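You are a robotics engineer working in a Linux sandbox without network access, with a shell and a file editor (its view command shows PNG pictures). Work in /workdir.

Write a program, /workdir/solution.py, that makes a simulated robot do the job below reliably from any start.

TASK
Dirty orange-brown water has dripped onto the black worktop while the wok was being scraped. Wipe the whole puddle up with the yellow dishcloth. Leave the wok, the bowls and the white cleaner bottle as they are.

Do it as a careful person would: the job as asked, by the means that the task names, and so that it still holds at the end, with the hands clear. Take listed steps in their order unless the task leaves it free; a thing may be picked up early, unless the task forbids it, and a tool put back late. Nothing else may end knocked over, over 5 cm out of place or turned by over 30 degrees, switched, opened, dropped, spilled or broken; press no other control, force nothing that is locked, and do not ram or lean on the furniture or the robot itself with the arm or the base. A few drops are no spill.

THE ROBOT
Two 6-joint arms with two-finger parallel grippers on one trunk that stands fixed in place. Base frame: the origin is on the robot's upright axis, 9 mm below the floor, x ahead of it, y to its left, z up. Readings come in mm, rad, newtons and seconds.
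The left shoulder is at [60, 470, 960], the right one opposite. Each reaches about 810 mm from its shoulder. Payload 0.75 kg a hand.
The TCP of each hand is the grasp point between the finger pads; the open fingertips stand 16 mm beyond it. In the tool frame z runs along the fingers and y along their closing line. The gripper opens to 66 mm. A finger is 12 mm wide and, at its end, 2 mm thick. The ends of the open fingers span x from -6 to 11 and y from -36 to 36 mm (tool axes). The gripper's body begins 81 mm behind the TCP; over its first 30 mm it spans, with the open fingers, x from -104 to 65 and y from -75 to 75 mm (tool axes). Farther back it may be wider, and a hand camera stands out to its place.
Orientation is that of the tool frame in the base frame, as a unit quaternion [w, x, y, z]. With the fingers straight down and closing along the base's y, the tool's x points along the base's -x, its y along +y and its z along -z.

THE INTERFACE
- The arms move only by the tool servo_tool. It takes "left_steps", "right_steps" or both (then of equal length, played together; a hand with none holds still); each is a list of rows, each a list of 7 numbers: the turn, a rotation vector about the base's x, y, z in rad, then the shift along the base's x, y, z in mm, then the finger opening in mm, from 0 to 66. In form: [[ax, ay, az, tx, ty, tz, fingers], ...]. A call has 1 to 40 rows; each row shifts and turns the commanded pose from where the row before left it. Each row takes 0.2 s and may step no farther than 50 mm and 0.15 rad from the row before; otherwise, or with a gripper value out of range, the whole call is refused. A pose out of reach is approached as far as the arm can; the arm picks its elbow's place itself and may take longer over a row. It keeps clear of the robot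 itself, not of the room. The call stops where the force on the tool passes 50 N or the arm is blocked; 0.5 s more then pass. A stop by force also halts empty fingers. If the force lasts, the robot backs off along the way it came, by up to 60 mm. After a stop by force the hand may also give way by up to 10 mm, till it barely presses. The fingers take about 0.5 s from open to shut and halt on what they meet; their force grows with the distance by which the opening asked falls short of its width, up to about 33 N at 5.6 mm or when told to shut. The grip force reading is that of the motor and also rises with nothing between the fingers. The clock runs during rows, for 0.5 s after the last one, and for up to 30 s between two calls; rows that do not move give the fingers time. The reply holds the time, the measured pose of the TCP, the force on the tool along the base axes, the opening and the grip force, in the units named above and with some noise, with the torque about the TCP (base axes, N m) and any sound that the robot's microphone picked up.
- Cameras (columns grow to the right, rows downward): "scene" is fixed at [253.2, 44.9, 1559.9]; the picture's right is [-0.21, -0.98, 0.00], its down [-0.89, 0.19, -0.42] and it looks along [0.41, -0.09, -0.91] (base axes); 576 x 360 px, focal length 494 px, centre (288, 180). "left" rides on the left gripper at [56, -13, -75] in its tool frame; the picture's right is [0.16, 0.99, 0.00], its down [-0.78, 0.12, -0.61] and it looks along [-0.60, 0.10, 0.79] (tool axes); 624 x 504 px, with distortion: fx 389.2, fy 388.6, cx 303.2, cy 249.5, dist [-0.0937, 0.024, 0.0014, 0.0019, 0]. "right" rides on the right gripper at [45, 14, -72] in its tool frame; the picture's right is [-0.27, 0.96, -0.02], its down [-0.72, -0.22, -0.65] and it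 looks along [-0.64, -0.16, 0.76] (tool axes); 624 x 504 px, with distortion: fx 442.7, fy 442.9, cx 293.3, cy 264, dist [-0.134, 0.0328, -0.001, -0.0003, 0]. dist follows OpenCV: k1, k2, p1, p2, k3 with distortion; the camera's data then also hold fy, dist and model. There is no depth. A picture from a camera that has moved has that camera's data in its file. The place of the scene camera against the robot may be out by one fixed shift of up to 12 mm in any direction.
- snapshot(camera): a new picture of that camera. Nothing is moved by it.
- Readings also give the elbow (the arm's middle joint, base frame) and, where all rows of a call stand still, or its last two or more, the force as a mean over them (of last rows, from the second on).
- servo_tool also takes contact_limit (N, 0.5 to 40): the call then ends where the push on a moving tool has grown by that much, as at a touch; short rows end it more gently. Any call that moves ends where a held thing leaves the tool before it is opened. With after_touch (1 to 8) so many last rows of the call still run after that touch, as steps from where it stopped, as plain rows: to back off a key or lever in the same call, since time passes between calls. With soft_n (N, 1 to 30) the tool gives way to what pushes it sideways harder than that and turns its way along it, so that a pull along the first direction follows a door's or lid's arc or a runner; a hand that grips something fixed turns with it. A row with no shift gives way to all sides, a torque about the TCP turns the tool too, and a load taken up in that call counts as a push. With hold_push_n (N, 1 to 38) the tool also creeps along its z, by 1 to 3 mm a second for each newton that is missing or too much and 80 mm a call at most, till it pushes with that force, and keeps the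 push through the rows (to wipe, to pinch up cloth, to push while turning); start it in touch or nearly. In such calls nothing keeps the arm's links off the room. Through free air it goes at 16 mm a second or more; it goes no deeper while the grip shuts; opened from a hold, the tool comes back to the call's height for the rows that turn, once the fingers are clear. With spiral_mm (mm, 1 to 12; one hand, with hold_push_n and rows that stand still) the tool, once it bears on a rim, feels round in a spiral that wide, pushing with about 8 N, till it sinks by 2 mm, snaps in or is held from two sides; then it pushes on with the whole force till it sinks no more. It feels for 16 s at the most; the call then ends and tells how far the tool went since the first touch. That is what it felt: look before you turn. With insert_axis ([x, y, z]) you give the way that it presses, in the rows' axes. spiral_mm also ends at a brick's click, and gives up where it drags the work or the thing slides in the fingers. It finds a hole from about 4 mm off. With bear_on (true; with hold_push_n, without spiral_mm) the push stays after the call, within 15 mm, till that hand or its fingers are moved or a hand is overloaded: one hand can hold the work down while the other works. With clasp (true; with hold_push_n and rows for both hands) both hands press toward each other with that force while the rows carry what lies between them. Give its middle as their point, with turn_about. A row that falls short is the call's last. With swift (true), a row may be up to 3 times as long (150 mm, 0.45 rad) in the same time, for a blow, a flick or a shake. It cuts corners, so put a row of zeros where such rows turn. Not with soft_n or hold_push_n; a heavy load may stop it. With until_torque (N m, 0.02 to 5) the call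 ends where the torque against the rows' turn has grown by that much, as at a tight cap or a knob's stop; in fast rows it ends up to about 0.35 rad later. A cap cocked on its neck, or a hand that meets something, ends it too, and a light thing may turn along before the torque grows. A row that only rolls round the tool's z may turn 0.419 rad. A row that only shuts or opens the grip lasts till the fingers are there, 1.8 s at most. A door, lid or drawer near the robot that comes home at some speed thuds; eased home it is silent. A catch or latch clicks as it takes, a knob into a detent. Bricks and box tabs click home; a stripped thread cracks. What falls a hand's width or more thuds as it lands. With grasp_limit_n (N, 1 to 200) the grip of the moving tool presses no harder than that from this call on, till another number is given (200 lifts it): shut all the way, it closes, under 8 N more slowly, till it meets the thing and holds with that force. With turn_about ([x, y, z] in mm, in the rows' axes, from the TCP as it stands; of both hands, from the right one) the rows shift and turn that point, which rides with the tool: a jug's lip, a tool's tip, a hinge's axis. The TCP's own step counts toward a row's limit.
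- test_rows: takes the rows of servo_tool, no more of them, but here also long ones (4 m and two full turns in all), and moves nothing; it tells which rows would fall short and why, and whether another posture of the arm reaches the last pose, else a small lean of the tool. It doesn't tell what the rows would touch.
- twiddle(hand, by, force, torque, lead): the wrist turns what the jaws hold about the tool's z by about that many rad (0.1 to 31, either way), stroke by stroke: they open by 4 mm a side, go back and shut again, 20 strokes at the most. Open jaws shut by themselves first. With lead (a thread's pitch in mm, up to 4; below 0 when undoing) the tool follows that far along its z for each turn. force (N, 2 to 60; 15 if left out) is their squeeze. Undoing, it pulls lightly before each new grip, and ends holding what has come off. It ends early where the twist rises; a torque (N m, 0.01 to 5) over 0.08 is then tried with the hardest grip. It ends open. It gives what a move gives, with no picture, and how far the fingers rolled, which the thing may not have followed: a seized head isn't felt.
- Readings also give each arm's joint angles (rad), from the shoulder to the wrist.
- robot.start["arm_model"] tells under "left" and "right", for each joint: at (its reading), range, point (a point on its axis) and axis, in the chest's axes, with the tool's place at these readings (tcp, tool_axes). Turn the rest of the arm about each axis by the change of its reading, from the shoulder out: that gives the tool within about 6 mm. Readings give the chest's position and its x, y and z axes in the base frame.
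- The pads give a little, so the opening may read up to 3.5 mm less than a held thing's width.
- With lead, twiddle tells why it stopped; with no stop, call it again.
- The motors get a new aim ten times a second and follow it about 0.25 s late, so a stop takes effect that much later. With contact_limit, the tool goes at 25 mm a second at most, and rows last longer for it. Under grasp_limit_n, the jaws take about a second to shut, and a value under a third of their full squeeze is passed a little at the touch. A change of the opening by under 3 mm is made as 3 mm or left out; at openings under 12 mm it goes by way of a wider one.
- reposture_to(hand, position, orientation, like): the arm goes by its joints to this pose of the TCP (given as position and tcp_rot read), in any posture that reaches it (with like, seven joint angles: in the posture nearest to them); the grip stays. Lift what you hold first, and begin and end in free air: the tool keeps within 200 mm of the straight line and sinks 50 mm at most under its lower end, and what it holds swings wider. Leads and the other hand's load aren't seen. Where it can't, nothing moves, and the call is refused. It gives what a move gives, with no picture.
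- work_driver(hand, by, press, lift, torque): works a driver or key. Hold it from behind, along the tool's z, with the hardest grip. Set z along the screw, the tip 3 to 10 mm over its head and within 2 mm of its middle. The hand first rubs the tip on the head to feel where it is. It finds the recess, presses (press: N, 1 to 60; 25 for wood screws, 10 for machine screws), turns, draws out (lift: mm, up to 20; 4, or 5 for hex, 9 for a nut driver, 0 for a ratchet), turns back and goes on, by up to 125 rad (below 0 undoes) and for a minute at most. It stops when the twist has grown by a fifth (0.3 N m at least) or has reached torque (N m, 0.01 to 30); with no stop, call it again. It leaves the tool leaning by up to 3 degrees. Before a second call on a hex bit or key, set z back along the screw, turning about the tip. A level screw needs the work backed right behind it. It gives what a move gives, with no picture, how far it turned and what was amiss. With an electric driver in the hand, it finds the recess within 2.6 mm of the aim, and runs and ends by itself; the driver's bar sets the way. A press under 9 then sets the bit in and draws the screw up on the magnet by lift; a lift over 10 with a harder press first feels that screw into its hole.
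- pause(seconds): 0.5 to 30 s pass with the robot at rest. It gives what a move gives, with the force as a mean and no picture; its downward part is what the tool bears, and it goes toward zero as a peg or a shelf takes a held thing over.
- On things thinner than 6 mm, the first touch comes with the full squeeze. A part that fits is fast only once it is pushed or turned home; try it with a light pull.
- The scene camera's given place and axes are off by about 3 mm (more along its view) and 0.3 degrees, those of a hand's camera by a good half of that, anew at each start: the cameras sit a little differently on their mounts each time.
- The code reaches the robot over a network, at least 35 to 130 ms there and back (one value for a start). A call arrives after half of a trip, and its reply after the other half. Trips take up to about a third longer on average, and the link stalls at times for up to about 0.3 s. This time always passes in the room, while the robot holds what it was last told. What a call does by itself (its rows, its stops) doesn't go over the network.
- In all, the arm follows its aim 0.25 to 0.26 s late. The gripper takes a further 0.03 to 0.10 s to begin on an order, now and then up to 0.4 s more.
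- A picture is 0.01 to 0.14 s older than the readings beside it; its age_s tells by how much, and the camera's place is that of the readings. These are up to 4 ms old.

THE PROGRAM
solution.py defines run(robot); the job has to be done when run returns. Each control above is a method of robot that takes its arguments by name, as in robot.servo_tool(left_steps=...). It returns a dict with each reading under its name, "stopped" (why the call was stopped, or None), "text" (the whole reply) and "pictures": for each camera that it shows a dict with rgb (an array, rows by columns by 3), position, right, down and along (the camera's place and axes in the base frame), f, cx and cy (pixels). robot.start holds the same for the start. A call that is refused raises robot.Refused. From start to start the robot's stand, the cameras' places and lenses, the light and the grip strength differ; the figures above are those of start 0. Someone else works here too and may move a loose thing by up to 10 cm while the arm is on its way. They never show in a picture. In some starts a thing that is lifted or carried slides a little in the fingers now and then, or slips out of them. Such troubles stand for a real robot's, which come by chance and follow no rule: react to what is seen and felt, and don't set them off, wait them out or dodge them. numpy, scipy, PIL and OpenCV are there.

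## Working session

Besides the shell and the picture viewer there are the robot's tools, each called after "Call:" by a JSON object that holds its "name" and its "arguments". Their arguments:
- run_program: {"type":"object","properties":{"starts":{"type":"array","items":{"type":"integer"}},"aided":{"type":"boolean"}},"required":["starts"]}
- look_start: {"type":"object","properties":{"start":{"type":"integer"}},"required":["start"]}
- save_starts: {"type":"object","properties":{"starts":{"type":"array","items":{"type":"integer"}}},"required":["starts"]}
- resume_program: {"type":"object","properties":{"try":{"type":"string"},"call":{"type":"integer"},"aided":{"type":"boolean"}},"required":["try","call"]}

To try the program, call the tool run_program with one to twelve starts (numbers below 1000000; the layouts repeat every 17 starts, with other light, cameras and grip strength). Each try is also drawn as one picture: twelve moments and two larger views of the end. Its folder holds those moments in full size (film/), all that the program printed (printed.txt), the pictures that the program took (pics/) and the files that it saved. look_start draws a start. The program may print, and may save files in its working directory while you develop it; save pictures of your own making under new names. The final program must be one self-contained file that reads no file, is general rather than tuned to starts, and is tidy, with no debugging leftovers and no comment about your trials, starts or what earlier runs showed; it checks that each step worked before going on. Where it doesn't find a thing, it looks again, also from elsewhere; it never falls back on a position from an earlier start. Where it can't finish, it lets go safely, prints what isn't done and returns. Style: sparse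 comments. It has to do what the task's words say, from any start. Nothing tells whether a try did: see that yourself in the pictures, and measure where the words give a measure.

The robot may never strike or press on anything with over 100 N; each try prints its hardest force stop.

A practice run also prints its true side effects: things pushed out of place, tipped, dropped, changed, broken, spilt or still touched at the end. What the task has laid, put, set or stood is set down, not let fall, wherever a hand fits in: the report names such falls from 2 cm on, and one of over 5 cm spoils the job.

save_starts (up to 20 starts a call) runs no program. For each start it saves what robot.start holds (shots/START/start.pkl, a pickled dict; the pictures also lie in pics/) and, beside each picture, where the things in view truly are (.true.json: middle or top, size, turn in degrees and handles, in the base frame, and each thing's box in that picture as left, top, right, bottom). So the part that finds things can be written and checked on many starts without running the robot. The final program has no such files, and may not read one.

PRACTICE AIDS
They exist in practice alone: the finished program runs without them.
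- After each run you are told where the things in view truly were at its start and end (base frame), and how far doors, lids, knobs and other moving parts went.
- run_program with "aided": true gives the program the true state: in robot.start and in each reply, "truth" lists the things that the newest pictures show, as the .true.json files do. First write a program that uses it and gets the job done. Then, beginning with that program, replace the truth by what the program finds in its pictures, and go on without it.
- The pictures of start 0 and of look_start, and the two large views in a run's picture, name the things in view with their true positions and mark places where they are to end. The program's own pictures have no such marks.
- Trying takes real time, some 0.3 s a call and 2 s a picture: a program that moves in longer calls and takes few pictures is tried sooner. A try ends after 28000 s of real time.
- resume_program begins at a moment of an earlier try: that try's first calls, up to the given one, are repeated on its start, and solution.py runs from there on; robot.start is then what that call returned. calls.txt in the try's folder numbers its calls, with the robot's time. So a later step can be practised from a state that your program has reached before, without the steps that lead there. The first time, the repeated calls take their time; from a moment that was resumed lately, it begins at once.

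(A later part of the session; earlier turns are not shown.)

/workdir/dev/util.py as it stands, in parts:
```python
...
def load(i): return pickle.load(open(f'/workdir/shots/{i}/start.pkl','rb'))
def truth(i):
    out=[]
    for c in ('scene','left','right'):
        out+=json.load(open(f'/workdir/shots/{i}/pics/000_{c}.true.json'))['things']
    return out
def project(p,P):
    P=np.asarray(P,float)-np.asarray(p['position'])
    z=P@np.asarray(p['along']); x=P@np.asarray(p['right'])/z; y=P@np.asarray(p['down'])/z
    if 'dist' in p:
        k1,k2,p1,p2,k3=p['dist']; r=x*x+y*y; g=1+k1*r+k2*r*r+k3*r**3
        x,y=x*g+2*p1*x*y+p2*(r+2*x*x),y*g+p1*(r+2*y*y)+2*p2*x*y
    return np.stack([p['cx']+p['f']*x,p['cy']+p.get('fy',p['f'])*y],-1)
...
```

View /workdir/dev/sheet.png

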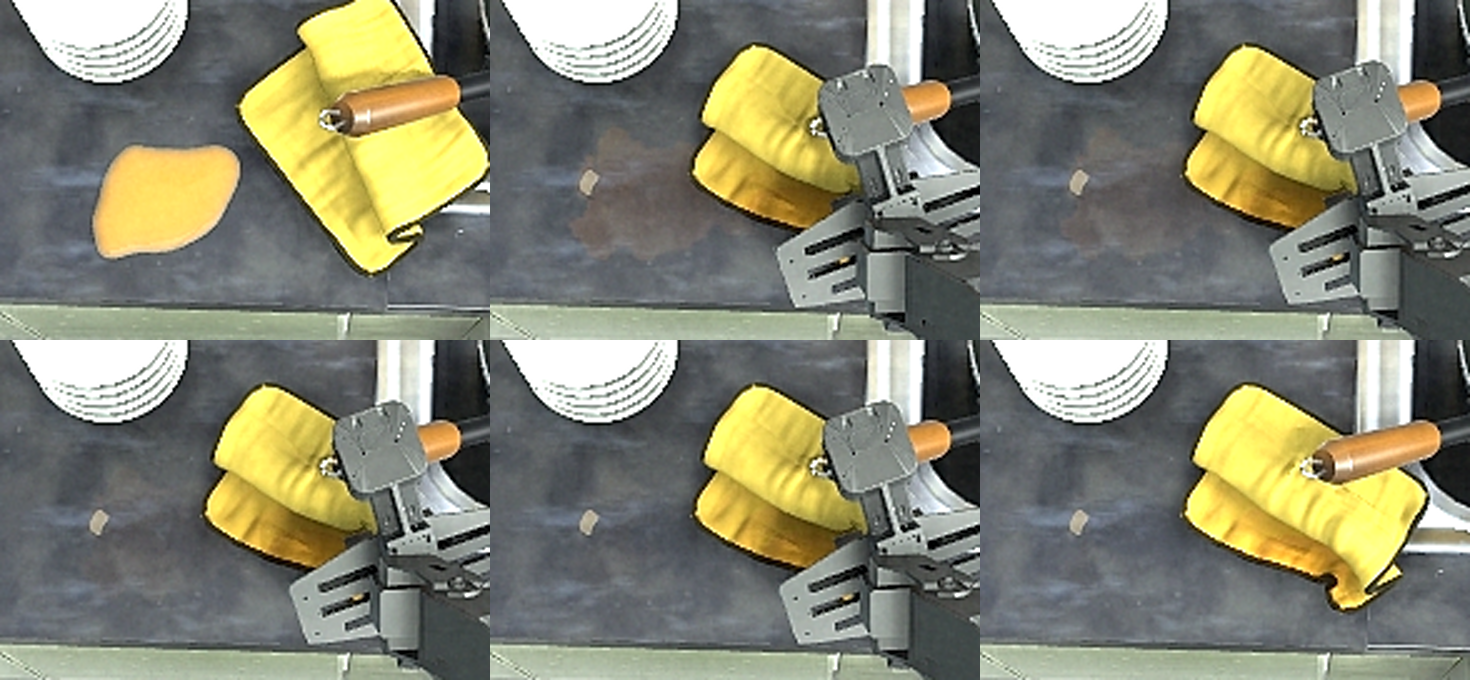

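Call:
{"name": "save_starts", "arguments": {"starts": [20,21,22,23,24,25,26,27,28,29,30,31,32,33,34,35,36,37,38,39]}}

```text
shots/20: start.pkl, pics/000_scene.true.json, pics/000_right.true.json, pics/000_left.true.json
shots/21: start.pkl, pics/000_scene.true.json, pics/000_right.true.json, pics/000_left.true.json
shots/22: start.pkl, pics/000_scene.true.json, pics/000_right.true.json, pics/000_left.true.json
shots/23: start.pkl, pics/000_scene.true.json, pics/000_right.true.json, pics/000_left.true.json
shots/24: start.pkl, pics/000_scene.true.json, pics/000_right.true.json, pics/000_left.true.json
shots/25: start.pkl, pics/000_scene.true.json, pics/000_right.true.json, pics/000_left.true.json
shots/26: start.pkl, pics/000_scene.true.json, pics/000_right.true.json, pics/000_left.true.json
shots/27: start.pkl, pics/000_scene.true.json, pics/000_right.true.json, pics/000_left.true.json
shots/28: start.pkl, pics/000_scene.true.json, pics/000_right.true.json, pics/000_left.true.json
shots/29: start.pkl, pics/000_scene.true.json, pics/000_right.true.json, pics/000_left.true.json
shots/30: start.pkl, pics/000_scene.true.json, pics/000_right.true.json, pics/000_left.true.json
shots/31: start.pkl, pics/000_scene.true.json, pics/000_right.true.json, pics/000_left.true.json
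shots/32: start.pkl, pics/000_scene.true.json, pics/000_right.true.json, pics/000_left.true.json
shots/33: start.pkl, pics/000_scene.true.json, pics/000_right.true.json, pics/000_left.true.json
shots/34: start.pkl, pics/000_scene.true.json, pics/000_right.true.json, pics/000_left.true.json
shots/35: start.pkl, pics/000_scene.true.json, pics/000_right.true.json, pics/000_left.true.json
shots/36: start.pkl, pics/000_scene.true.json, pics/000_right.true.json, pics/000_left.true.json
shots/37: start.pkl, pics/000_scene.true.json, pics/000_right.true.json, pics/000_left.true.json
shots/38: start.pkl, pics/000_scene.true.json, pics/000_right.true.json, pics/000_left.true.json
shots/39: start.pkl, pics/000_scene.true.json, pics/000_right.true.json, pics/000_left.true.json
```

Call:
{"name": "save_starts", "arguments": {"starts": [40,41,42,43,44,45,46,47,48,49,50,51,52,53,54,55,56,57,58,60]}}

```text
shots/40: start.pkl, pics/000_scene.true.json, pics/000_right.true.json, pics/000_left.true.json
shots/41: start.pkl, pics/000_scene.true.json, pics/000_right.true.json, pics/000_left.true.json
shots/42: start.pkl, pics/000_scene.true.json, pics/000_right.true.json, pics/000_left.true.json
shots/43: start.pkl, pics/000_scene.true.json, pics/000_right.true.json, pics/000_left.true.json
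shots/44: start.pkl, pics/000_scene.true.json, pics/000_right.true.json, pics/000_left.true.json
shots/45: start.pkl, pics/000_scene.true.json, pics/000_right.true.json, pics/000_left.true.json
shots/46: start.pkl, pics/000_scene.true.json, pics/000_right.true.json, pics/000_left.true.json
shots/47: start.pkl, pics/000_scene.true.json, pics/000_right.true.json, pics/000_left.true.json
shots/48: start.pkl, pics/000_scene.true.json, pics/000_right.true.json, pics/000_left.true.json
shots/49: start.pkl, pics/000_scene.true.json, pics/000_right.true.json, pics/000_left.true.json
shots/50: start.pkl, pics/000_scene.true.json, pics/000_right.true.json, pics/000_left.true.json
shots/51: start.pkl, pics/000_scene.true.json, pics/000_right.true.json, pics/000_left.true.json
shots/52: start.pkl, pics/000_scene.true.json, pics/000_right.true.json, pics/000_left.true.json
shots/53: start.pkl, pics/000_scene.true.json, pics/000_right.true.json, pics/000_left.true.json
shots/54: start.pkl, pics/000_scene.true.json, pics/000_right.true.json, pics/000_left.true.json
shots/55: start.pkl, pics/000_scene.true.json, pics/000_right.true.json, pics/000_left.true.json
shots/56: start.pkl, pics/000_scene.true.json, pics/000_right.true.json, pics/000_left.true.json
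shots/57: start.pkl, pics/000_scene.true.json, pics/000_right.true.json, pics/000_left.true.json
shots/58: start.pkl, pics/000_scene.true.json, pics/000_right.true.json, pics/000_left.true.json
shots/60: start.pkl, pics/000_scene.true.json, pics/000_right.true.json, pics/000_left.true.json
```

```bash
cd /workdir/dev && cat >> util.py <<'E'
import os
STARTS=sorted(int(x) for x in os.listdir('/workdir/shots'))
np.set_printoptions(suppress=True,precision=1,linewidth=200)
def frame(i):
    t=[x for x in truth(i%17) if 'dishcloth' in x['name']][0]
    oc=np.array(t['own_corners']); ex=(oc[2]-oc[0]); ex[2]=0; ex/=np.linalg.norm(ex); ey=np.array([-ex[1],ex[0],0])
    c=np.array(t['centre']); c[2]=oc[0,2]-3
    return c,np.array([ex,ey,[0,0,1]])
E
cat > s1.py <<'E'
from util import *
for i in range(17):
    c,M=frame(i); s=load(i); o={}
    for j in STARTS:
        if j%17==i:
            for x in truth(j):
                if x['name'] in('rose-pattern rice bowl','pot cleaner bottle','plain rice bowl','yellow dishcloth'):
                    p=M@(np.array(x['centre'])-c)
                    if np.hypot(*p[:2])<450 and p[0]<230:
                        k=(x['name'][:5],int(round(p[0])),int(round(p[1]))); o[k]=max(o.get(k,0),int(x.get('foot_top_z',[0,c[2]])[1]-c[2]))
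    print(i,c[2],'yaw',round(np.degrees(np.arctan2(M[0,1],M[0,0]))),'L',(M@([60,470,960]-c))[:2].round(),'R',(M@([60,-470,960]-c))[:2].round(),' '.join(f'{k[0]}({k[1]},{k[2]})h{v}' for k,v in sorted(o.items())))
rows=[]
for i in STARTS:
    c,M=frame(i); p=load(i)['pictures']['scene']; im=cv2.GaussianBlur(p['rgb'].astype(np.float32),(0,0),0.8)
    mx,mn=im.max(2),im.min(2); sat=1-mn/(mx+1e-3)
    m=(sat<0.3)&(mx>130)&(mx<250); wb=im[m].mean(0); wb/=wb.mean()
    hsv=cv2.cvtColor((im/wb/255).astype(np.float32),cv2.COLOR_RGB2HSV)
    def at(*P):
        uv=project(p,c+np.array(P)@M).round().astype(int); return hsv[uv[1],uv[0]]*[1,100,255]
    rows.append(np.r_[i,wb*100,at(-50,140,0),at(-30,45,5),at(60,10,20),at(8,-15,65),at(-85,70,0)])
rows=np.array(rows)
for k,n in enumerate(['wb','puddle','cloth1','cloth2','handle','top']):
    a=rows[:,1+3*k:4+3*k]
    if 0<k<5: a=a[a[:,1]>35]
    print(n,len(a),np.percentile(a,[0,5,50,95,100],axis=0).T.round().tolist())
E
python3 s1.py
```

```text
0 759.0 yaw -8 L [-642.  471.] R [-517. -461.] pot c(-15,364)h176 rose-(77,166)h124 yello(0,0)h0
1 757.0 yaw 4 L [-377.  548.] R [-449. -389.] plain(160,83)h153 pot c(-5,288)h176 rose-(78,166)h124 yello(0,0)h0
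2 755.0 yaw 3 L [-343.  533.] R [-397. -405.] plain(159,84)h152 pot c(-52,320)h176 rose-(66,172)h124 yello(0,0)h0
3 753.0 yaw 0 L [-413.  522.] R [-413. -418.] plain(159,83)h153 plain(159,84)h153 pot c(16,401)h176 rose-(77,165)h56 rose-(77,166)h124 yello(0,0)h0
4 758.0 yaw 2 L [-442.  478.] R [-473. -462.] plain(159,84)h153 pot c(-17,299)h176 rose-(77,166)h124 yello(0,0)h0
5 758.0 yaw -50 L [-1270.   438.] R [-546. -162.] yello(0,0)h0
6 752.0 yaw -2 L [-375.  585.] R [-335. -355.] plain(159,84)h153 pot c(-62,359)h176 rose-(68,160)h124 yello(0,0)h0
7 749.0 yaw 3 L [-376.  521.] R [-429. -417.] plain(159,82)h153 plain(159,83)h153 pot c(-57,338)h176 rose-(77,165)h124 yello(0,0)h0
8 749.0 yaw 0 L [-399.  604.] R [-394. -336.] plain(160,83)h153 pot c(-20,391)h176 rose-(69,179)h124 yello(0,0)h0
9 759.0 yaw 41 L [-315.  337.] R [-933. -370.] plain(158,84)h152 plain(159,84)h152 pot c(-73,323)h176 rose-(65,178)h124 rose-(66,179)h124 yello(0,0)h0
10 748.0 yaw -6 L [-447.  600.] R [-345. -335.] plain(159,83)h152 pot c(-58,381)h176 rose-(76,165)h124 yello(0,0)h0
11 758.0 yaw 6 L [-441.  522.] R [-539. -413.] plain(159,83)h153 pot c(17,343)h176 pot c(18,343)h176 rose-(78,165)h124 yello(0,0)h0
12 752.0 yaw -3 L [-393.  563.] R [-340. -376.] plain(159,82)h152 plain(159,83)h152 pot c(-62,307)h176 rose-(77,165)h124 yello(0,0)h0
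13 748.0 yaw -6 L [-445.  579.] R [-351. -357.] plain(159,83)h153 pot c(-57,341)h176 rose-(64,175)h73 rose-(64,176)h124 yello(0,0)h0
14 748.0 yaw 1 L [-422.  506.] R [-431. -434.] plain(159,84)h152 pot c(29,303)h176 pot c(30,303)h176 rose-(73,175)h124 rose-(73,176)h124 yello(0,0)h0
15 752.0 yaw -5 L [-450.  568.] R [-365. -368.] plain(159,83)h152 pot c(-56,308)h176 rose-(78,165)h124 yello(0,0)h0
16 756.0 yaw -1 L [-431.  505.] R [-422. -435.] plain(158,84)h153 pot c(-49,366)h176 rose-(65,162)h124 yello(0,0)h0
wb 60 [[91.0, 94.0, 99.0, 104.0, 106.0], [94.0, 95.0, 99.0, 103.0, 105.0], [94.0, 97.0, 102.0, 107.0, 108.0]]
puddle 59 [[19.0, 20.0, 29.0, 34.0, 37.0], [44.0, 51.0, 62.0, 75.0, 77.0], [124.0, 129.0, 157.0, 178.0, 192.0]]
cloth1 56 [[40.0, 43.0, 47.0, 51.0, 52.0], [42.0, 56.0, 61.0, 69.0, 71.0], [37.0, 93.0, 128.0, 161.0, 171.0]]
cloth2 60 [[43.0, 44.0, 47.0, 51.0, 52.0], [55.0, 55.0, 60.0, 67.0, 68.0], [105.0, 111.0, 141.0, 174.0, 188.0]]
handle 58 [[21.0, 23.0, 29.0, 45.0, 48.0], [36.0, 46.0, 57.0, 66.0, 68.0], [73.0, 78.0, 98.0, 131.0, 136.0]]
top 60 [[216.0, 229.0, 260.0, 302.0, 322.0], [1.0, 2.0, 6.0, 8.0, 13.0], [48.0, 54.0, 63.0, 75.0, 92.0]]
```

```bash
cd /workdir && cat > dev/part1.py <<'E'
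"""Wipes the puddle off the worktop with the yellow dishcloth and puts the cloth back."""
from dataclasses import dataclass

import cv2
import numpy as np
from scipy import ndimage
from scipy.spatial.transform import Rotation

WORKTOP_GUESS = 755.0  # only a first guess: the real height is felt at each grasp
CELL, SIZE = 2.0, 400  # top view: mm a cell, cells a side
TIP = 16.0
TALLEST = 205.0
TRAVEL = 250.0
HOVER = 80.0
OPEN = 60.0
PRESS = 4.0
UP = np.array([0.0, 0.0, 1.0])


class GiveUp(Exception):
    pass


def unit(v):
    return v / np.maximum(np.linalg.norm(v, axis=-1, keepdims=True), 1e-9)


def distance_to(mask):
    return CELL * cv2.distanceTransform((~mask).astype(np.uint8), cv2.DIST_L2, 5).clip(0, 2 * SIZE)


def grown(mask, mm):
    return distance_to(mask) <= mm


def opened(mask, mm):
    return grown(~grown(~mask, mm), mm)


def closed(mask, mm):
    return ~opened(~mask, mm)


def area(mask):
    return mask.sum() * CELL ** 2


def blobs(mask, least_area):
    labels, _ = ndimage.label(mask)
    sizes = np.bincount(labels.ravel()) * CELL ** 2
    return [labels == k for k in range(1, len(sizes)) if sizes[k] >= least_area]


def hull(mask):
    filled = np.zeros(mask.shape, np.uint8)
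    cv2.fillConvexPoly(filled, cv2.convexHull(cv2.findNonZero(mask.astype(np.uint8))), 1)
    return filled > 0


def project(picture, points):
    rays = points - picture["position"]
    depth = np.maximum(rays @ picture["along"], 1.0)
    x = np.clip(rays @ picture["right"] / depth, -1.5, 1.5)
    y = np.clip(rays @ picture["down"] / depth, -1.5, 1.5)
    k1, k2 = picture.get("dist", (0.0, 0.0))[:2]
    r2 = x * x + y * y
    bend = 1 + k1 * r2 + k2 * r2 * r2
    return (picture["cx"] + picture["f"] * x * bend,
            picture["cy"] + picture.get("fy", picture["f"]) * y * bend)


def white_balance(rgb):
    high, low = rgb.max(2), rgb.min(2)
    neutral = (low > 0.7 * high) & (high > 130) & (high < 250)
    if neutral.sum() < 100:
        return np.ones(3, np.float32)
    white = rgb[neutral].mean(0)
    return (white.mean() / white).astype(np.float32)


class Worktop:
    """A top view of the worktop and of what has been found on it."""

    def __init__(self, picture):
        self.z = WORKTOP_GUESS
        self.eye = np.array(picture["position"], float)
        along = np.array(picture["along"], float)
        self.middle = (self.eye + along * (self.z - self.eye[2]) / along[2])[:2]
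        self.corner = self.middle - CELL * SIZE / 2
        self.xy = self.corner + CELL * np.moveaxis(np.indices((SIZE, SIZE)), 0, -1)
        self.balance = white_balance(picture["rgb"])
        self.nothing = np.zeros((SIZE, SIZE), bool)
        self.rgb = np.zeros((SIZE, SIZE, 3), np.float32)
        self.seen = self.cloth = self.puddle = self.wet = self.wood = self.things = self.nothing
        self.cloth_hue = 47.0
        self.handle = None

    def cell(self, xy):
        index = np.clip(np.round((xy[..., :2] - self.corner) / CELL).astype(int), 0, SIZE - 1)
        return index[..., 0], index[..., 1]

    def centre(self, mask):
        return self.xy[mask].mean(0)

    def at(self, xy, height):
        return np.concatenate([xy, np.full(np.shape(xy)[:-1] + (1,), self.z + height)], -1)

    def sighted(self, points, height=0.0):
        """Where the scene camera's rays through the points pass that height."""
        rays = points - self.eye
        return self.eye + rays * (self.z + height - self.eye[2]) / np.minimum(rays[..., 2:], -50)

    def hidden_by(self, centres, radii):
        mask = np.zeros((SIZE, SIZE), np.uint8)
        for centre, radius in zip(centres, radii):
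            spot = self.sighted(centre)
            size = radius * np.linalg.norm(spot - self.eye) / max(self.eye[2] - centre[2], 50)
            row, column = (spot[:2] - self.corner) / CELL
            cv2.circle(mask, (int(column), int(row)), int(size / CELL), 1, -1)
        return mask > 0

    def top_view(self, picture):
        u, v = project(picture, self.at(self.xy, 0.0))
        rows, columns = picture["rgb"].shape[:2]
        rgb = cv2.remap(picture["rgb"].astype(np.float32), u.astype(np.float32),
                        v.astype(np.float32), cv2.INTER_LINEAR)
        return cv2.GaussianBlur(rgb, (0, 0), 0.7), (u > 2) & (u < columns - 3) & (v > 2) & (v < rows - 3)

    def update(self, picture, hidden, balance):
        """Takes in a picture; what it doesn't show stays as last seen."""
        rgb, inside = self.top_view(picture)
        self.seen = inside & ~hidden
        self.rgb[self.seen] = (rgb * balance)[self.seen]
        self.hue, self.saturation, self.value = cv2.split(cv2.cvtColor(self.rgb, cv2.COLOR_RGB2HSV))
        self.coloured = (self.saturation > 0.36) & (self.value > 45) & (self.hue < 70)
        self.yellow = self.coloured & (self.hue > self.cloth_hue - 7)

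    def find_cloth(self):
        found = [hull(b) for b in blobs(closed(opened(self.yellow, 4), 18), 2500)]
        found = [b for b in found if area(b) < 42000 and area(b & self.yellow) > 0.4 * area(b)]
        self.cloth = min(found, default=self.nothing,
                         key=lambda b: np.linalg.norm(self.centre(b) - self.middle) - np.sqrt(area(b)))
        return self.cloth.any()

    def find_puddle(self):
        self.cloth_hue = np.median(self.hue[self.cloth & self.yellow])
        orange = self.coloured & (self.hue < self.cloth_hue - 7) & ~self.cloth
        found = []
        for blob in blobs(opened(orange, 4), 1000):
            rim = grown(blob, 14) & ~grown(blob, 6) & ~grown(self.cloth, 6)
            shade = self.value[blob]
            if (rim.any() and np.mean(self.value[rim] < 0.75 * np.median(shade)) > 0.8
                    and np.std(shade) < 0.13 * np.mean(shade)):
                found.append(blob)
        self.puddle = self.wet = min(found, default=self.nothing,
                                     key=lambda b: np.linalg.norm(self.centre(b) - self.middle))
        return self.puddle.any()

    def find_edge(self):
        """The worktop's front edge: the line where its black gives way to the green doors."""
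        red, green, blue = cv2.split(cv2.GaussianBlur(self.rgb, (0, 0), 1.0))
        tint = np.clip((green - 0.3 * red - 0.7 * blue) / (green + 10), -0.06, 0.08)
        tint[grown(self.cloth | self.puddle, 8) | (self.value == 0)] = np.nan
        origin = self.centre(self.puddle)
        best = -np.inf
        for angle in np.arctan2(-origin[1], -origin[0]) + np.radians(np.arange(-40, 41, 1.5)):
            out = np.array([np.cos(angle), np.sin(angle)])
            offsets = ((self.xy[self.puddle] - origin) @ out).max() + np.arange(0, 130, CELL)
            lines = (origin + offsets[:, None, None] * out
                     + np.arange(-220, 221, 5)[:, None] * np.array([-out[1], out[0]]))
            samples = tint[self.cell(lines)]
            rise = np.nan_to_num(samples[4:] - samples[:-4]).mean(1)
            if rise.max() > best:
                best, self.outward = rise.max(), out
                self.inland = offsets[rise.argmax() + 2] - (self.xy - origin) @ out

    def find_handle(self):
        """The wok's wooden handle, which rises from the sink toward the puddle."""
        brown = self.coloured & (self.hue < self.cloth_hue - 11) & ~grown(self.puddle, 6)
        origin = self.centre(self.puddle)
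        near = grown(self.cloth, 110) & (self.inland > 0)
        white = (self.saturation < 0.25) & (self.value > 170)
        found = [b for b in blobs(opened(closed(brown, 4), 6), 700)
                 if area(b) < 6000 and near[b].mean() > 0.5 and white[grown(b, 10) & ~b].mean() < 0.2]
        if not found:
            return False
        self.wood = min(found, key=lambda b: np.linalg.norm(self.centre(b) - self.centre(self.cloth)))
        middle = self.centre(self.wood)
        axis = np.linalg.svd(self.xy[self.wood] - middle, full_matrices=False)[2][0]
        axis *= np.sign(axis @ (origin - middle))
        span = (self.xy[self.wood] - middle) @ axis
        root = self.sighted(self.at(middle + axis * span.min(), 0.0), 35.0)
        end = self.sighted(self.at(middle + axis * (span.max() + 5), 0.0), 90.0)
        self.handle = root, end
        return True

    def find_things(self):
        """Footprints of the bowls and the bottle: where an upright thing fits their outline."""
        flat = grown(self.cloth | self.puddle | self.wood, 8)
        black = np.median(self.value[grown(self.puddle, 30) & ~flat])
        light = ((self.value > max(1.9 * black, 125)) | self.coloured) & ~flat & (self.inland > -5)
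        self.things = opened(closed(light, 6), 26)
        low, high = (self.things[self.cell(self.sighted(self.at(self.xy, h)))] for h in (50.0, 105.0))
        self.room = distance_to(low & high)

    def clearance(self, centres, radii):
        gap = np.hypot(self.room[self.cell(centres)], np.maximum(centres[..., 2] - self.z - TALLEST, 0))
        if self.handle is not None:
            root, end = self.handle
            share = np.clip((centres - root) @ (end - root) / np.sum((end - root) ** 2), -0.6, 1)
            gap = np.minimum(gap, np.linalg.norm(centres - root - share[..., None] * (end - root), axis=-1) - 13)
        return (gap - radii).min(-1)
E
cd dev && cat > p1.py <<'E'
from util import *
import sys,time
import part1 as S
ims=[];rows=[]
for i in STARTS:
    s=load(i); c,M=frame(i); p=s['pictures']['scene']; t0=time.time()
    w=S.Worktop(p); w.update(p,w.nothing,w.balance)
    T=lambda q:(M@(np.r_[q[:2],c[2] if len(q)==2 else q[2]]-c))
    a=w.find_cloth(); b=a and w.find_puddle()
    im=np.clip(w.rgb[:,:,::-1],0,255).astype(np.uint8).copy()
    if b:
        w.find_edge(); h=w.find_handle(); w.find_things()
        o=M[:2,:2]@w.outward; pc=w.centre(w.puddle)
        row=np.r_[i,T(w.middle)[:2],T(w.centre(w.cloth))[:2],S.area(w.cloth)/100,T(pc)[:2],S.area(w.puddle)/100,np.degrees(np.arctan2(-o[1],-o[0])),w.inland[w.cell(pc)],
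           (np.r_[T(w.handle[0]),T(w.handle[1])] if h else np.full(6,np.nan)),w.cloth_hue-np.median(w.hue[w.puddle]),100*np.std(w.value[w.puddle])/np.mean(w.value[w.puddle]),T(w.eye)]
        rows.append(row)
        for m,col in((w.cloth,(0,255,0)),(w.puddle,(255,0,0)),(w.wood,(0,0,255)),(w.things,(255,255,0)),(w.room==0,(255,0,255)),(w.inland>0,(0,255,255))):
            cv2.drawContours(im,cv2.findContours(m.astype(np.uint8),cv2.RETR_LIST,1)[0],-1,col,1)
    else: print('FAIL',i,a,b)
    im=cv2.resize(im[::-1,::-1][30:-90,20:-20].copy(),None,fx=0.8,fy=0.8,interpolation=cv2.INTER_AREA); cv2.putText(im,str(i),(3,15),0,0.6,(0,0,255),2); ims.append(im)
print(time.time()-t0)
rows=np.array(rows); np.save('rows.npy',rows)
names='i midu midv cu cv cA pu pv pA eang edist ru rv rh eu ev eh dhue std'.split()
for k,n in enumerate(names):
    if k: print(n,np.nanpercentile(rows[:,k],[0,10,50,90,100]),'at',rows[np.nanargmin(rows[:,k]),0],rows[np.nanargmax(rows[:,k]),0])
print('nohandle',rows[np.isnan(rows[:,11]),0])
for n,part in enumerate((ims[:30],ims[30:60])):
    cv2.imwrite(f'p{n}.png',np.vstack([np.hstack(part[k:k+6]) for k in range(0,30,6)]))
E
python3 p1.py
```

```text
FAIL 12 True False
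FAIL 24 True False
FAIL 33 True False
0.09034395217895508
midu [-361.2  -95.2  -47.9   -4.2  157.7] at 39.0 23.0
midv [ 12.   26.8  74.1 135.4 231.1] at 48.0 23.0
cu [-19.5  -2.1   4.8  15.4  39.7] at 23.0 21.0
cv [-8.7 -4.5  1.8 11.6 23.1] at 49.0 18.0
cA [123.4 200.5 232.2 239.8 244.2] at 18.0 43.0
pu [-65.6 -59.6 -53.1 -46.6 -32.8] at 44.0 38.0
pv [126.  135.3 140.1 148.2 156.8] at 38.0 19.0
pA [20.6 54.4 59.6 63.4 66.5] at 38.0 21.0
eang [-0.5 -0.1  0.7  8.7 17.5] at 39.0 43.0
edist [ 75.7  77.5  80.   99.  125.1] at 1.0 43.0
ru [-2.2  8.7 17.1 27.1 32. ] at 23.0 49.0
rv [-74.7 -67.7 -62.1 -44.8 -22.2] at 23.0 30.0
rh [31. 31. 36. 42. 42.] at 9.0 31.0
eu [-26.3 -20.8 -12.6  -3.1   0.9] at 44.0 43.0
ev [10.  19.1 23.6 32.4 37.4] at 58.0 19.0
eh [86. 86. 91. 97. 97.] at 9.0 31.0
dhue [11.2 13.3 18.9 24.7 28.6] at 8.0 44.0
std [ 4.9  6.1  8.  11.5 12.9] at 42.0 35.0
nohandle [ 2. 18. 54.]
```

View /workdir/dev/p0.png

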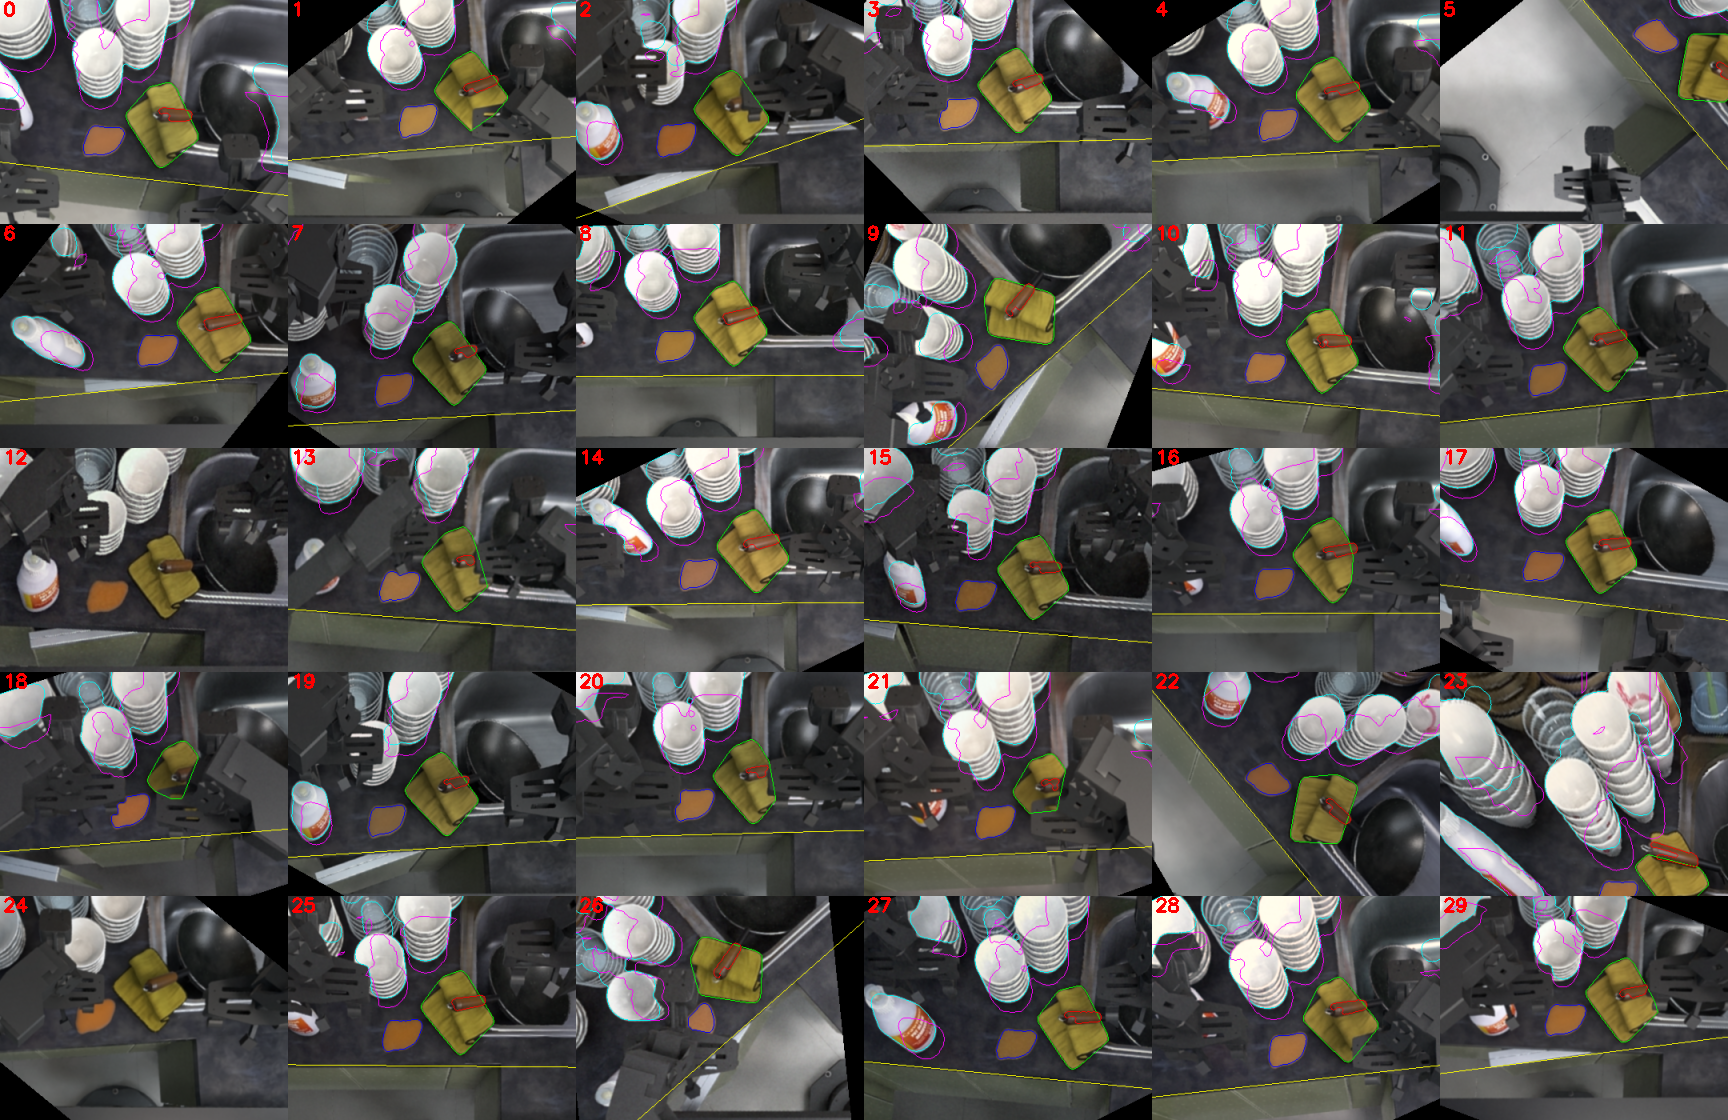

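```bash
cd /workdir/dev && python3 - <<'E'
from util import *
o=[]
for i in STARTS:
    c,M=frame(i); p=load(i)['pictures']['scene']; e=M@(p['position']-c)
    o.append(f"{i}:({e[0]:.0f},{e[1]:.0f},{e[2]:.0f})")
print(' '.join(o))
ims=[]
for i in (23,39,22,56,40,43):
    im=load(i)['pictures']['scene']['rgb'][:,:,::-1].copy(); cv2.putText(im,str(i),(5,25),0,0.9,(0,0,255),2); ims.append(im)
cv2.imwrite('sheet.png',np.vstack([np.hstack(ims[:3]),np.hstack(ims[3:])]))
E
```

```text
0:(-394,75,801) 1:(-235,15,831) 2:(-337,170,819) 3:(-230,154,829) 4:(-280,-17,820) 5:(-349,328,1016) 6:(-240,-52,818) 7:(-333,312,810) 8:(-254,24,858) 9:(-338,-33,865) 10:(-387,69,811) 11:(-533,96,1106) 12:(-537,199,1100) 13:(-471,224,1128) 14:(-277,-13,830) 15:(-535,113,1106) 16:(-310,9,816) 17:(-278,109,829) 18:(-334,37,813) 19:(-336,236,807) 20:(-316,76,817) 21:(-392,-14,785) 22:(-437,123,1025) 23:(-572,-296,632) 24:(-243,159,822) 25:(-340,69,805) 26:(-234,-67,869) 27:(-362,-44,789) 28:(-403,-8,780) 29:(-265,146,834) 30:(-254,45,835) 31:(-354,69,826) 32:(-327,18,810) 33:(250,465,503) 34:(-440,-8,827) 35:(-359,125,826) 36:(-341,239,791) 37:(-321,79,818) 38:(-344,164,1160) 39:(-369,406,999) 40:(-272,-195,825) 41:(-292,50,837) 42:(-315,31,810) 43:(-496,-62,818) 44:(-334,-141,780) 45:(-312,50,817) 46:(-280,65,824) 47:(-382,80,800) 48:(-361,173,805) 49:(-285,141,824) 50:(-251,92,834) 51:(-313,-11,819) 52:(-362,-99,798) 53:(-292,149,818) 54:(-321,49,820) 55:(-364,96,811) 56:(-587,92,1005) 57:(-338,24,849) 58:(-388,196,790) 60:(-171,-230,858)
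```

View /workdir/dev/sheet.png

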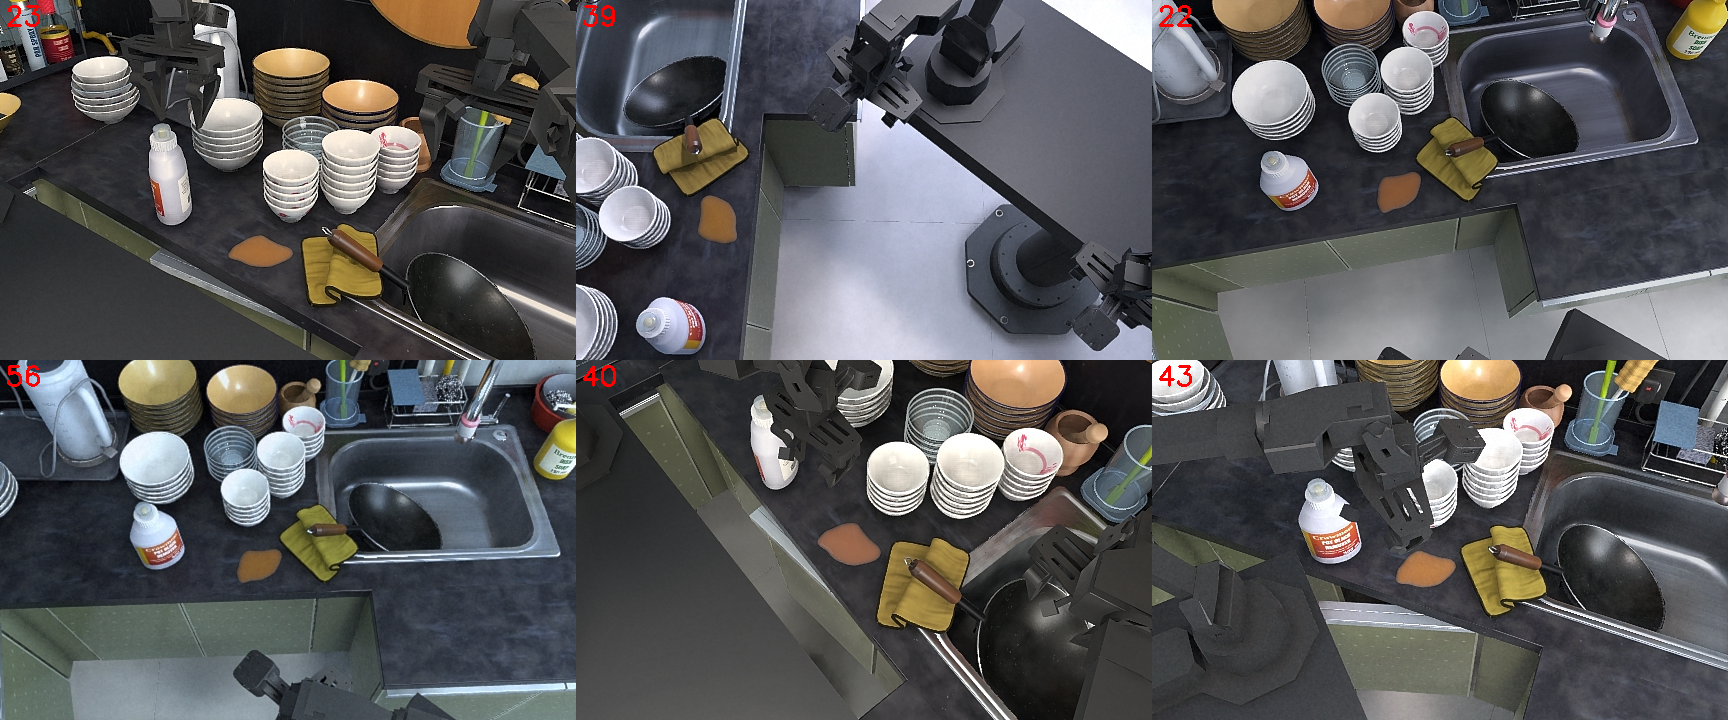

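View /workdir/shots/33/pics/000_scene.png

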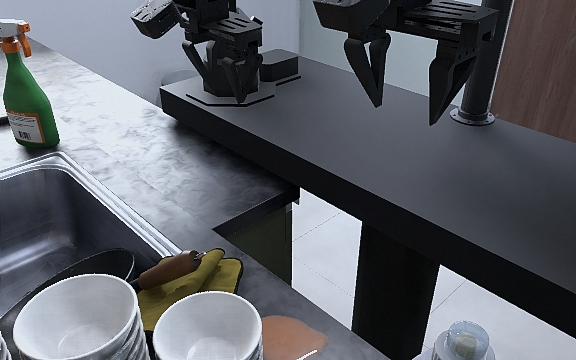

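Call:
{"name": "save_starts", "arguments": {"starts": [61,62,63,64,65,66,67,68,69,70,71,72,73,74,75,76,77,78,79,80]}}

```text
shots/61: start.pkl, pics/000_scene.true.json, pics/000_right.true.json, pics/000_left.true.json
shots/62: start.pkl, pics/000_scene.true.json, pics/000_right.true.json, pics/000_left.true.json
shots/63: start.pkl, pics/000_scene.true.json, pics/000_right.true.json, pics/000_left.true.json
shots/64: start.pkl, pics/000_scene.true.json, pics/000_right.true.json, pics/000_left.true.json
shots/65: start.pkl, pics/000_scene.true.json, pics/000_right.true.json, pics/000_left.true.json
shots/66: start.pkl, pics/000_scene.true.json, pics/000_right.true.json, pics/000_left.true.json
shots/67: start.pkl, pics/000_scene.true.json, pics/000_right.true.json, pics/000_left.true.json
shots/68: start.pkl, pics/000_scene.true.json, pics/000_right.true.json, pics/000_left.true.json
shots/69: start.pkl, pics/000_scene.true.json, pics/000_right.true.json, pics/000_left.true.json
shots/70: start.pkl, pics/000_scene.true.json, pics/000_right.true.json, pics/000_left.true.json
shots/71: start.pkl, pics/000_scene.true.json, pics/000_right.true.json, pics/000_left.true.json
shots/72: start.pkl, pics/000_scene.true.json, pics/000_right.true.json, pics/000_left.true.json
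shots/73: start.pkl, pics/000_scene.true.json, pics/000_right.true.json, pics/000_left.true.json
shots/74: start.pkl, pics/000_scene.true.json, pics/000_right.true.json, pics/000_left.true.json
shots/75: start.pkl, pics/000_scene.true.json, pics/000_right.true.json, pics/000_left.true.json
shots/76: start.pkl, pics/000_scene.true.json, pics/000_right.true.json, pics/000_left.true.json
shots/77: start.pkl, pics/000_scene.true.json, pics/000_right.true.json, pics/000_left.true.json
shots/78: start.pkl, pics/000_scene.true.json, pics/000_right.true.json, pics/000_left.true.json
shots/79: start.pkl, pics/000_scene.true.json, pics/000_right.true.json, pics/000_left.true.json
shots/80: start.pkl, pics/000_scene.true.json, pics/000_right.true.json, pics/000_left.true.json
```

Call:
{"name": "save_starts", "arguments": {"starts": [81,82,83,84,85,86,87,88,89,90,91,92,93,94,95,96,97,98,99,100]}}

```text
shots/81: start.pkl, pics/000_scene.true.json, pics/000_right.true.json, pics/000_left.true.json
shots/82: start.pkl, pics/000_scene.true.json, pics/000_right.true.json, pics/000_left.true.json
shots/83: start.pkl, pics/000_scene.true.json, pics/000_right.true.json, pics/000_left.true.json
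shots/84: start.pkl, pics/000_scene.true.json, pics/000_right.true.json, pics/000_left.true.json
shots/85: start.pkl, pics/000_scene.true.json, pics/000_right.true.json, pics/000_left.true.json
shots/86: start.pkl, pics/000_scene.true.json, pics/000_right.true.json, pics/000_left.true.json
shots/87: start.pkl, pics/000_scene.true.json, pics/000_right.true.json, pics/000_left.true.json
shots/88: start.pkl, pics/000_scene.true.json, pics/000_right.true.json, pics/000_left.true.json
shots/89: start.pkl, pics/000_scene.true.json, pics/000_right.true.json, pics/000_left.true.json
shots/90: start.pkl, pics/000_scene.true.json, pics/000_right.true.json, pics/000_left.true.json
shots/91: start.pkl, pics/000_scene.true.json, pics/000_right.true.json, pics/000_left.true.json
shots/92: start.pkl, pics/000_scene.true.json, pics/000_right.true.json, pics/000_left.true.json
shots/93: start.pkl, pics/000_scene.true.json, pics/000_right.true.json, pics/000_left.true.json
shots/94: start.pkl, pics/000_scene.true.json, pics/000_right.true.json, pics/000_left.true.json
shots/95: start.pkl, pics/000_scene.true.json, pics/000_right.true.json, pics/000_left.true.json
shots/96: start.pkl, pics/000_scene.true.json, pics/000_right.true.json, pics/000_left.true.json
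shots/97: start.pkl, pics/000_scene.true.json, pics/000_right.true.json, pics/000_left.true.json
shots/98: start.pkl, pics/000_scene.true.json, pics/000_right.true.json, pics/000_left.true.json
shots/99: start.pkl, pics/000_scene.true.json, pics/000_right.true.json, pics/000_left.true.json
shots/100: start.pkl, pics/000_scene.true.json, pics/000_right.true.json, pics/000_left.true.json
```

```bash
cd /workdir/dev && python3 - <<'E'
from util import *
o=[]
for i in STARTS:
    c,M=frame(i); p=load(i)['pictures']['scene']; e=M@(p['position']-c)
    if e[2]<740 or e[0]>-150: o.append(f"{i}:({e[0]:.0f},{e[1]:.0f},{e[2]:.0f})")
print(len(STARTS),' '.join(o))
from scipy.spatial.transform import Rotation as Rot
E={'left':[],'right':[],'scene':[]};C={'left':[],'right':[]}
for i in STARTS:
    s=load(i)
    for cam in E:
        p=s['pictures'][cam]
        if cam in C:
            q=s[cam+'_tcp_rot']; R=Rot.from_quat([*q[1:],q[0]]).inv()
            C[cam].append(np.r_[R.apply(p['position']-s[cam+'_position']),R.apply(p['along'])*100,p['f'],p['rgb'].shape[:2]])
        for t in json.load(open(f'/workdir/shots/{i}/pics/000_{cam}.true.json'))['things']:
            if 'dishcloth' in t['name'] and 'box' in t:
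                b=np.array(t['box'])
                if b.min()<5 or b[2]>620 or b[3]>500: continue
                uv=project(p,t['corners']); d=(b[:2]+b[2:])/2-(uv.min(0)+uv.max(0))/2
                E[cam].append(np.degrees(d/p['f']))
for k,v in E.items(): print(k,len(v),np.percentile(v,[0,10,50,90,100],axis=0).T.round(1).tolist())
for k,v in C.items(): print(k,np.min(v,0),np.max(v,0))
E
```

```text
100 23:(-572,-296,632) 33:(250,465,503) 75:(222,355,645) 88:(213,326,660)
left 9 [[-1.7, -1.7, -1.1, 7.4, 8.0], [-3.2, -3.0, -2.4, 4.0, 5.4]]
right 50 [[-6.0, -3.0, -1.1, 2.0, 4.6], [-4.0, -1.9, 0.6, 1.3, 2.1]]
scene 100 [[-1.1, -0.6, -0.0, 0.3, 1.4], [-1.1, -0.4, 0.1, 0.4, 0.8]]
left [ 42.6 -21.2 -75.7 -64.4   7.5  75.1 357.9 504.  624. ] [ 55.7  -7.6 -69.3 -49.6  23.2  85.  477.3 504.  624. ]
right [ 43.4   5.8 -74.1 -65.1 -22.   74.7 354.9 504.  624. ] [ 57.1  18.3 -67.8 -49.6  -7.1  85.1 474.4 504.  624. ]
```

```bash
cd /workdir/dev && python3 - <<'E'
from util import *
rows=[]
for i in (75,88,33):
    P=load(i)['pictures']
    rows.append(np.hstack([P['scene']['rgb']]+[cv2.resize(P[k]['rgb'],(446,360),interpolation=cv2.INTER_AREA) for k in('left','right')]))
cv2.imwrite('sheet.png',np.vstack(rows)[:,:,::-1])
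E
```

```text
(no output)
```

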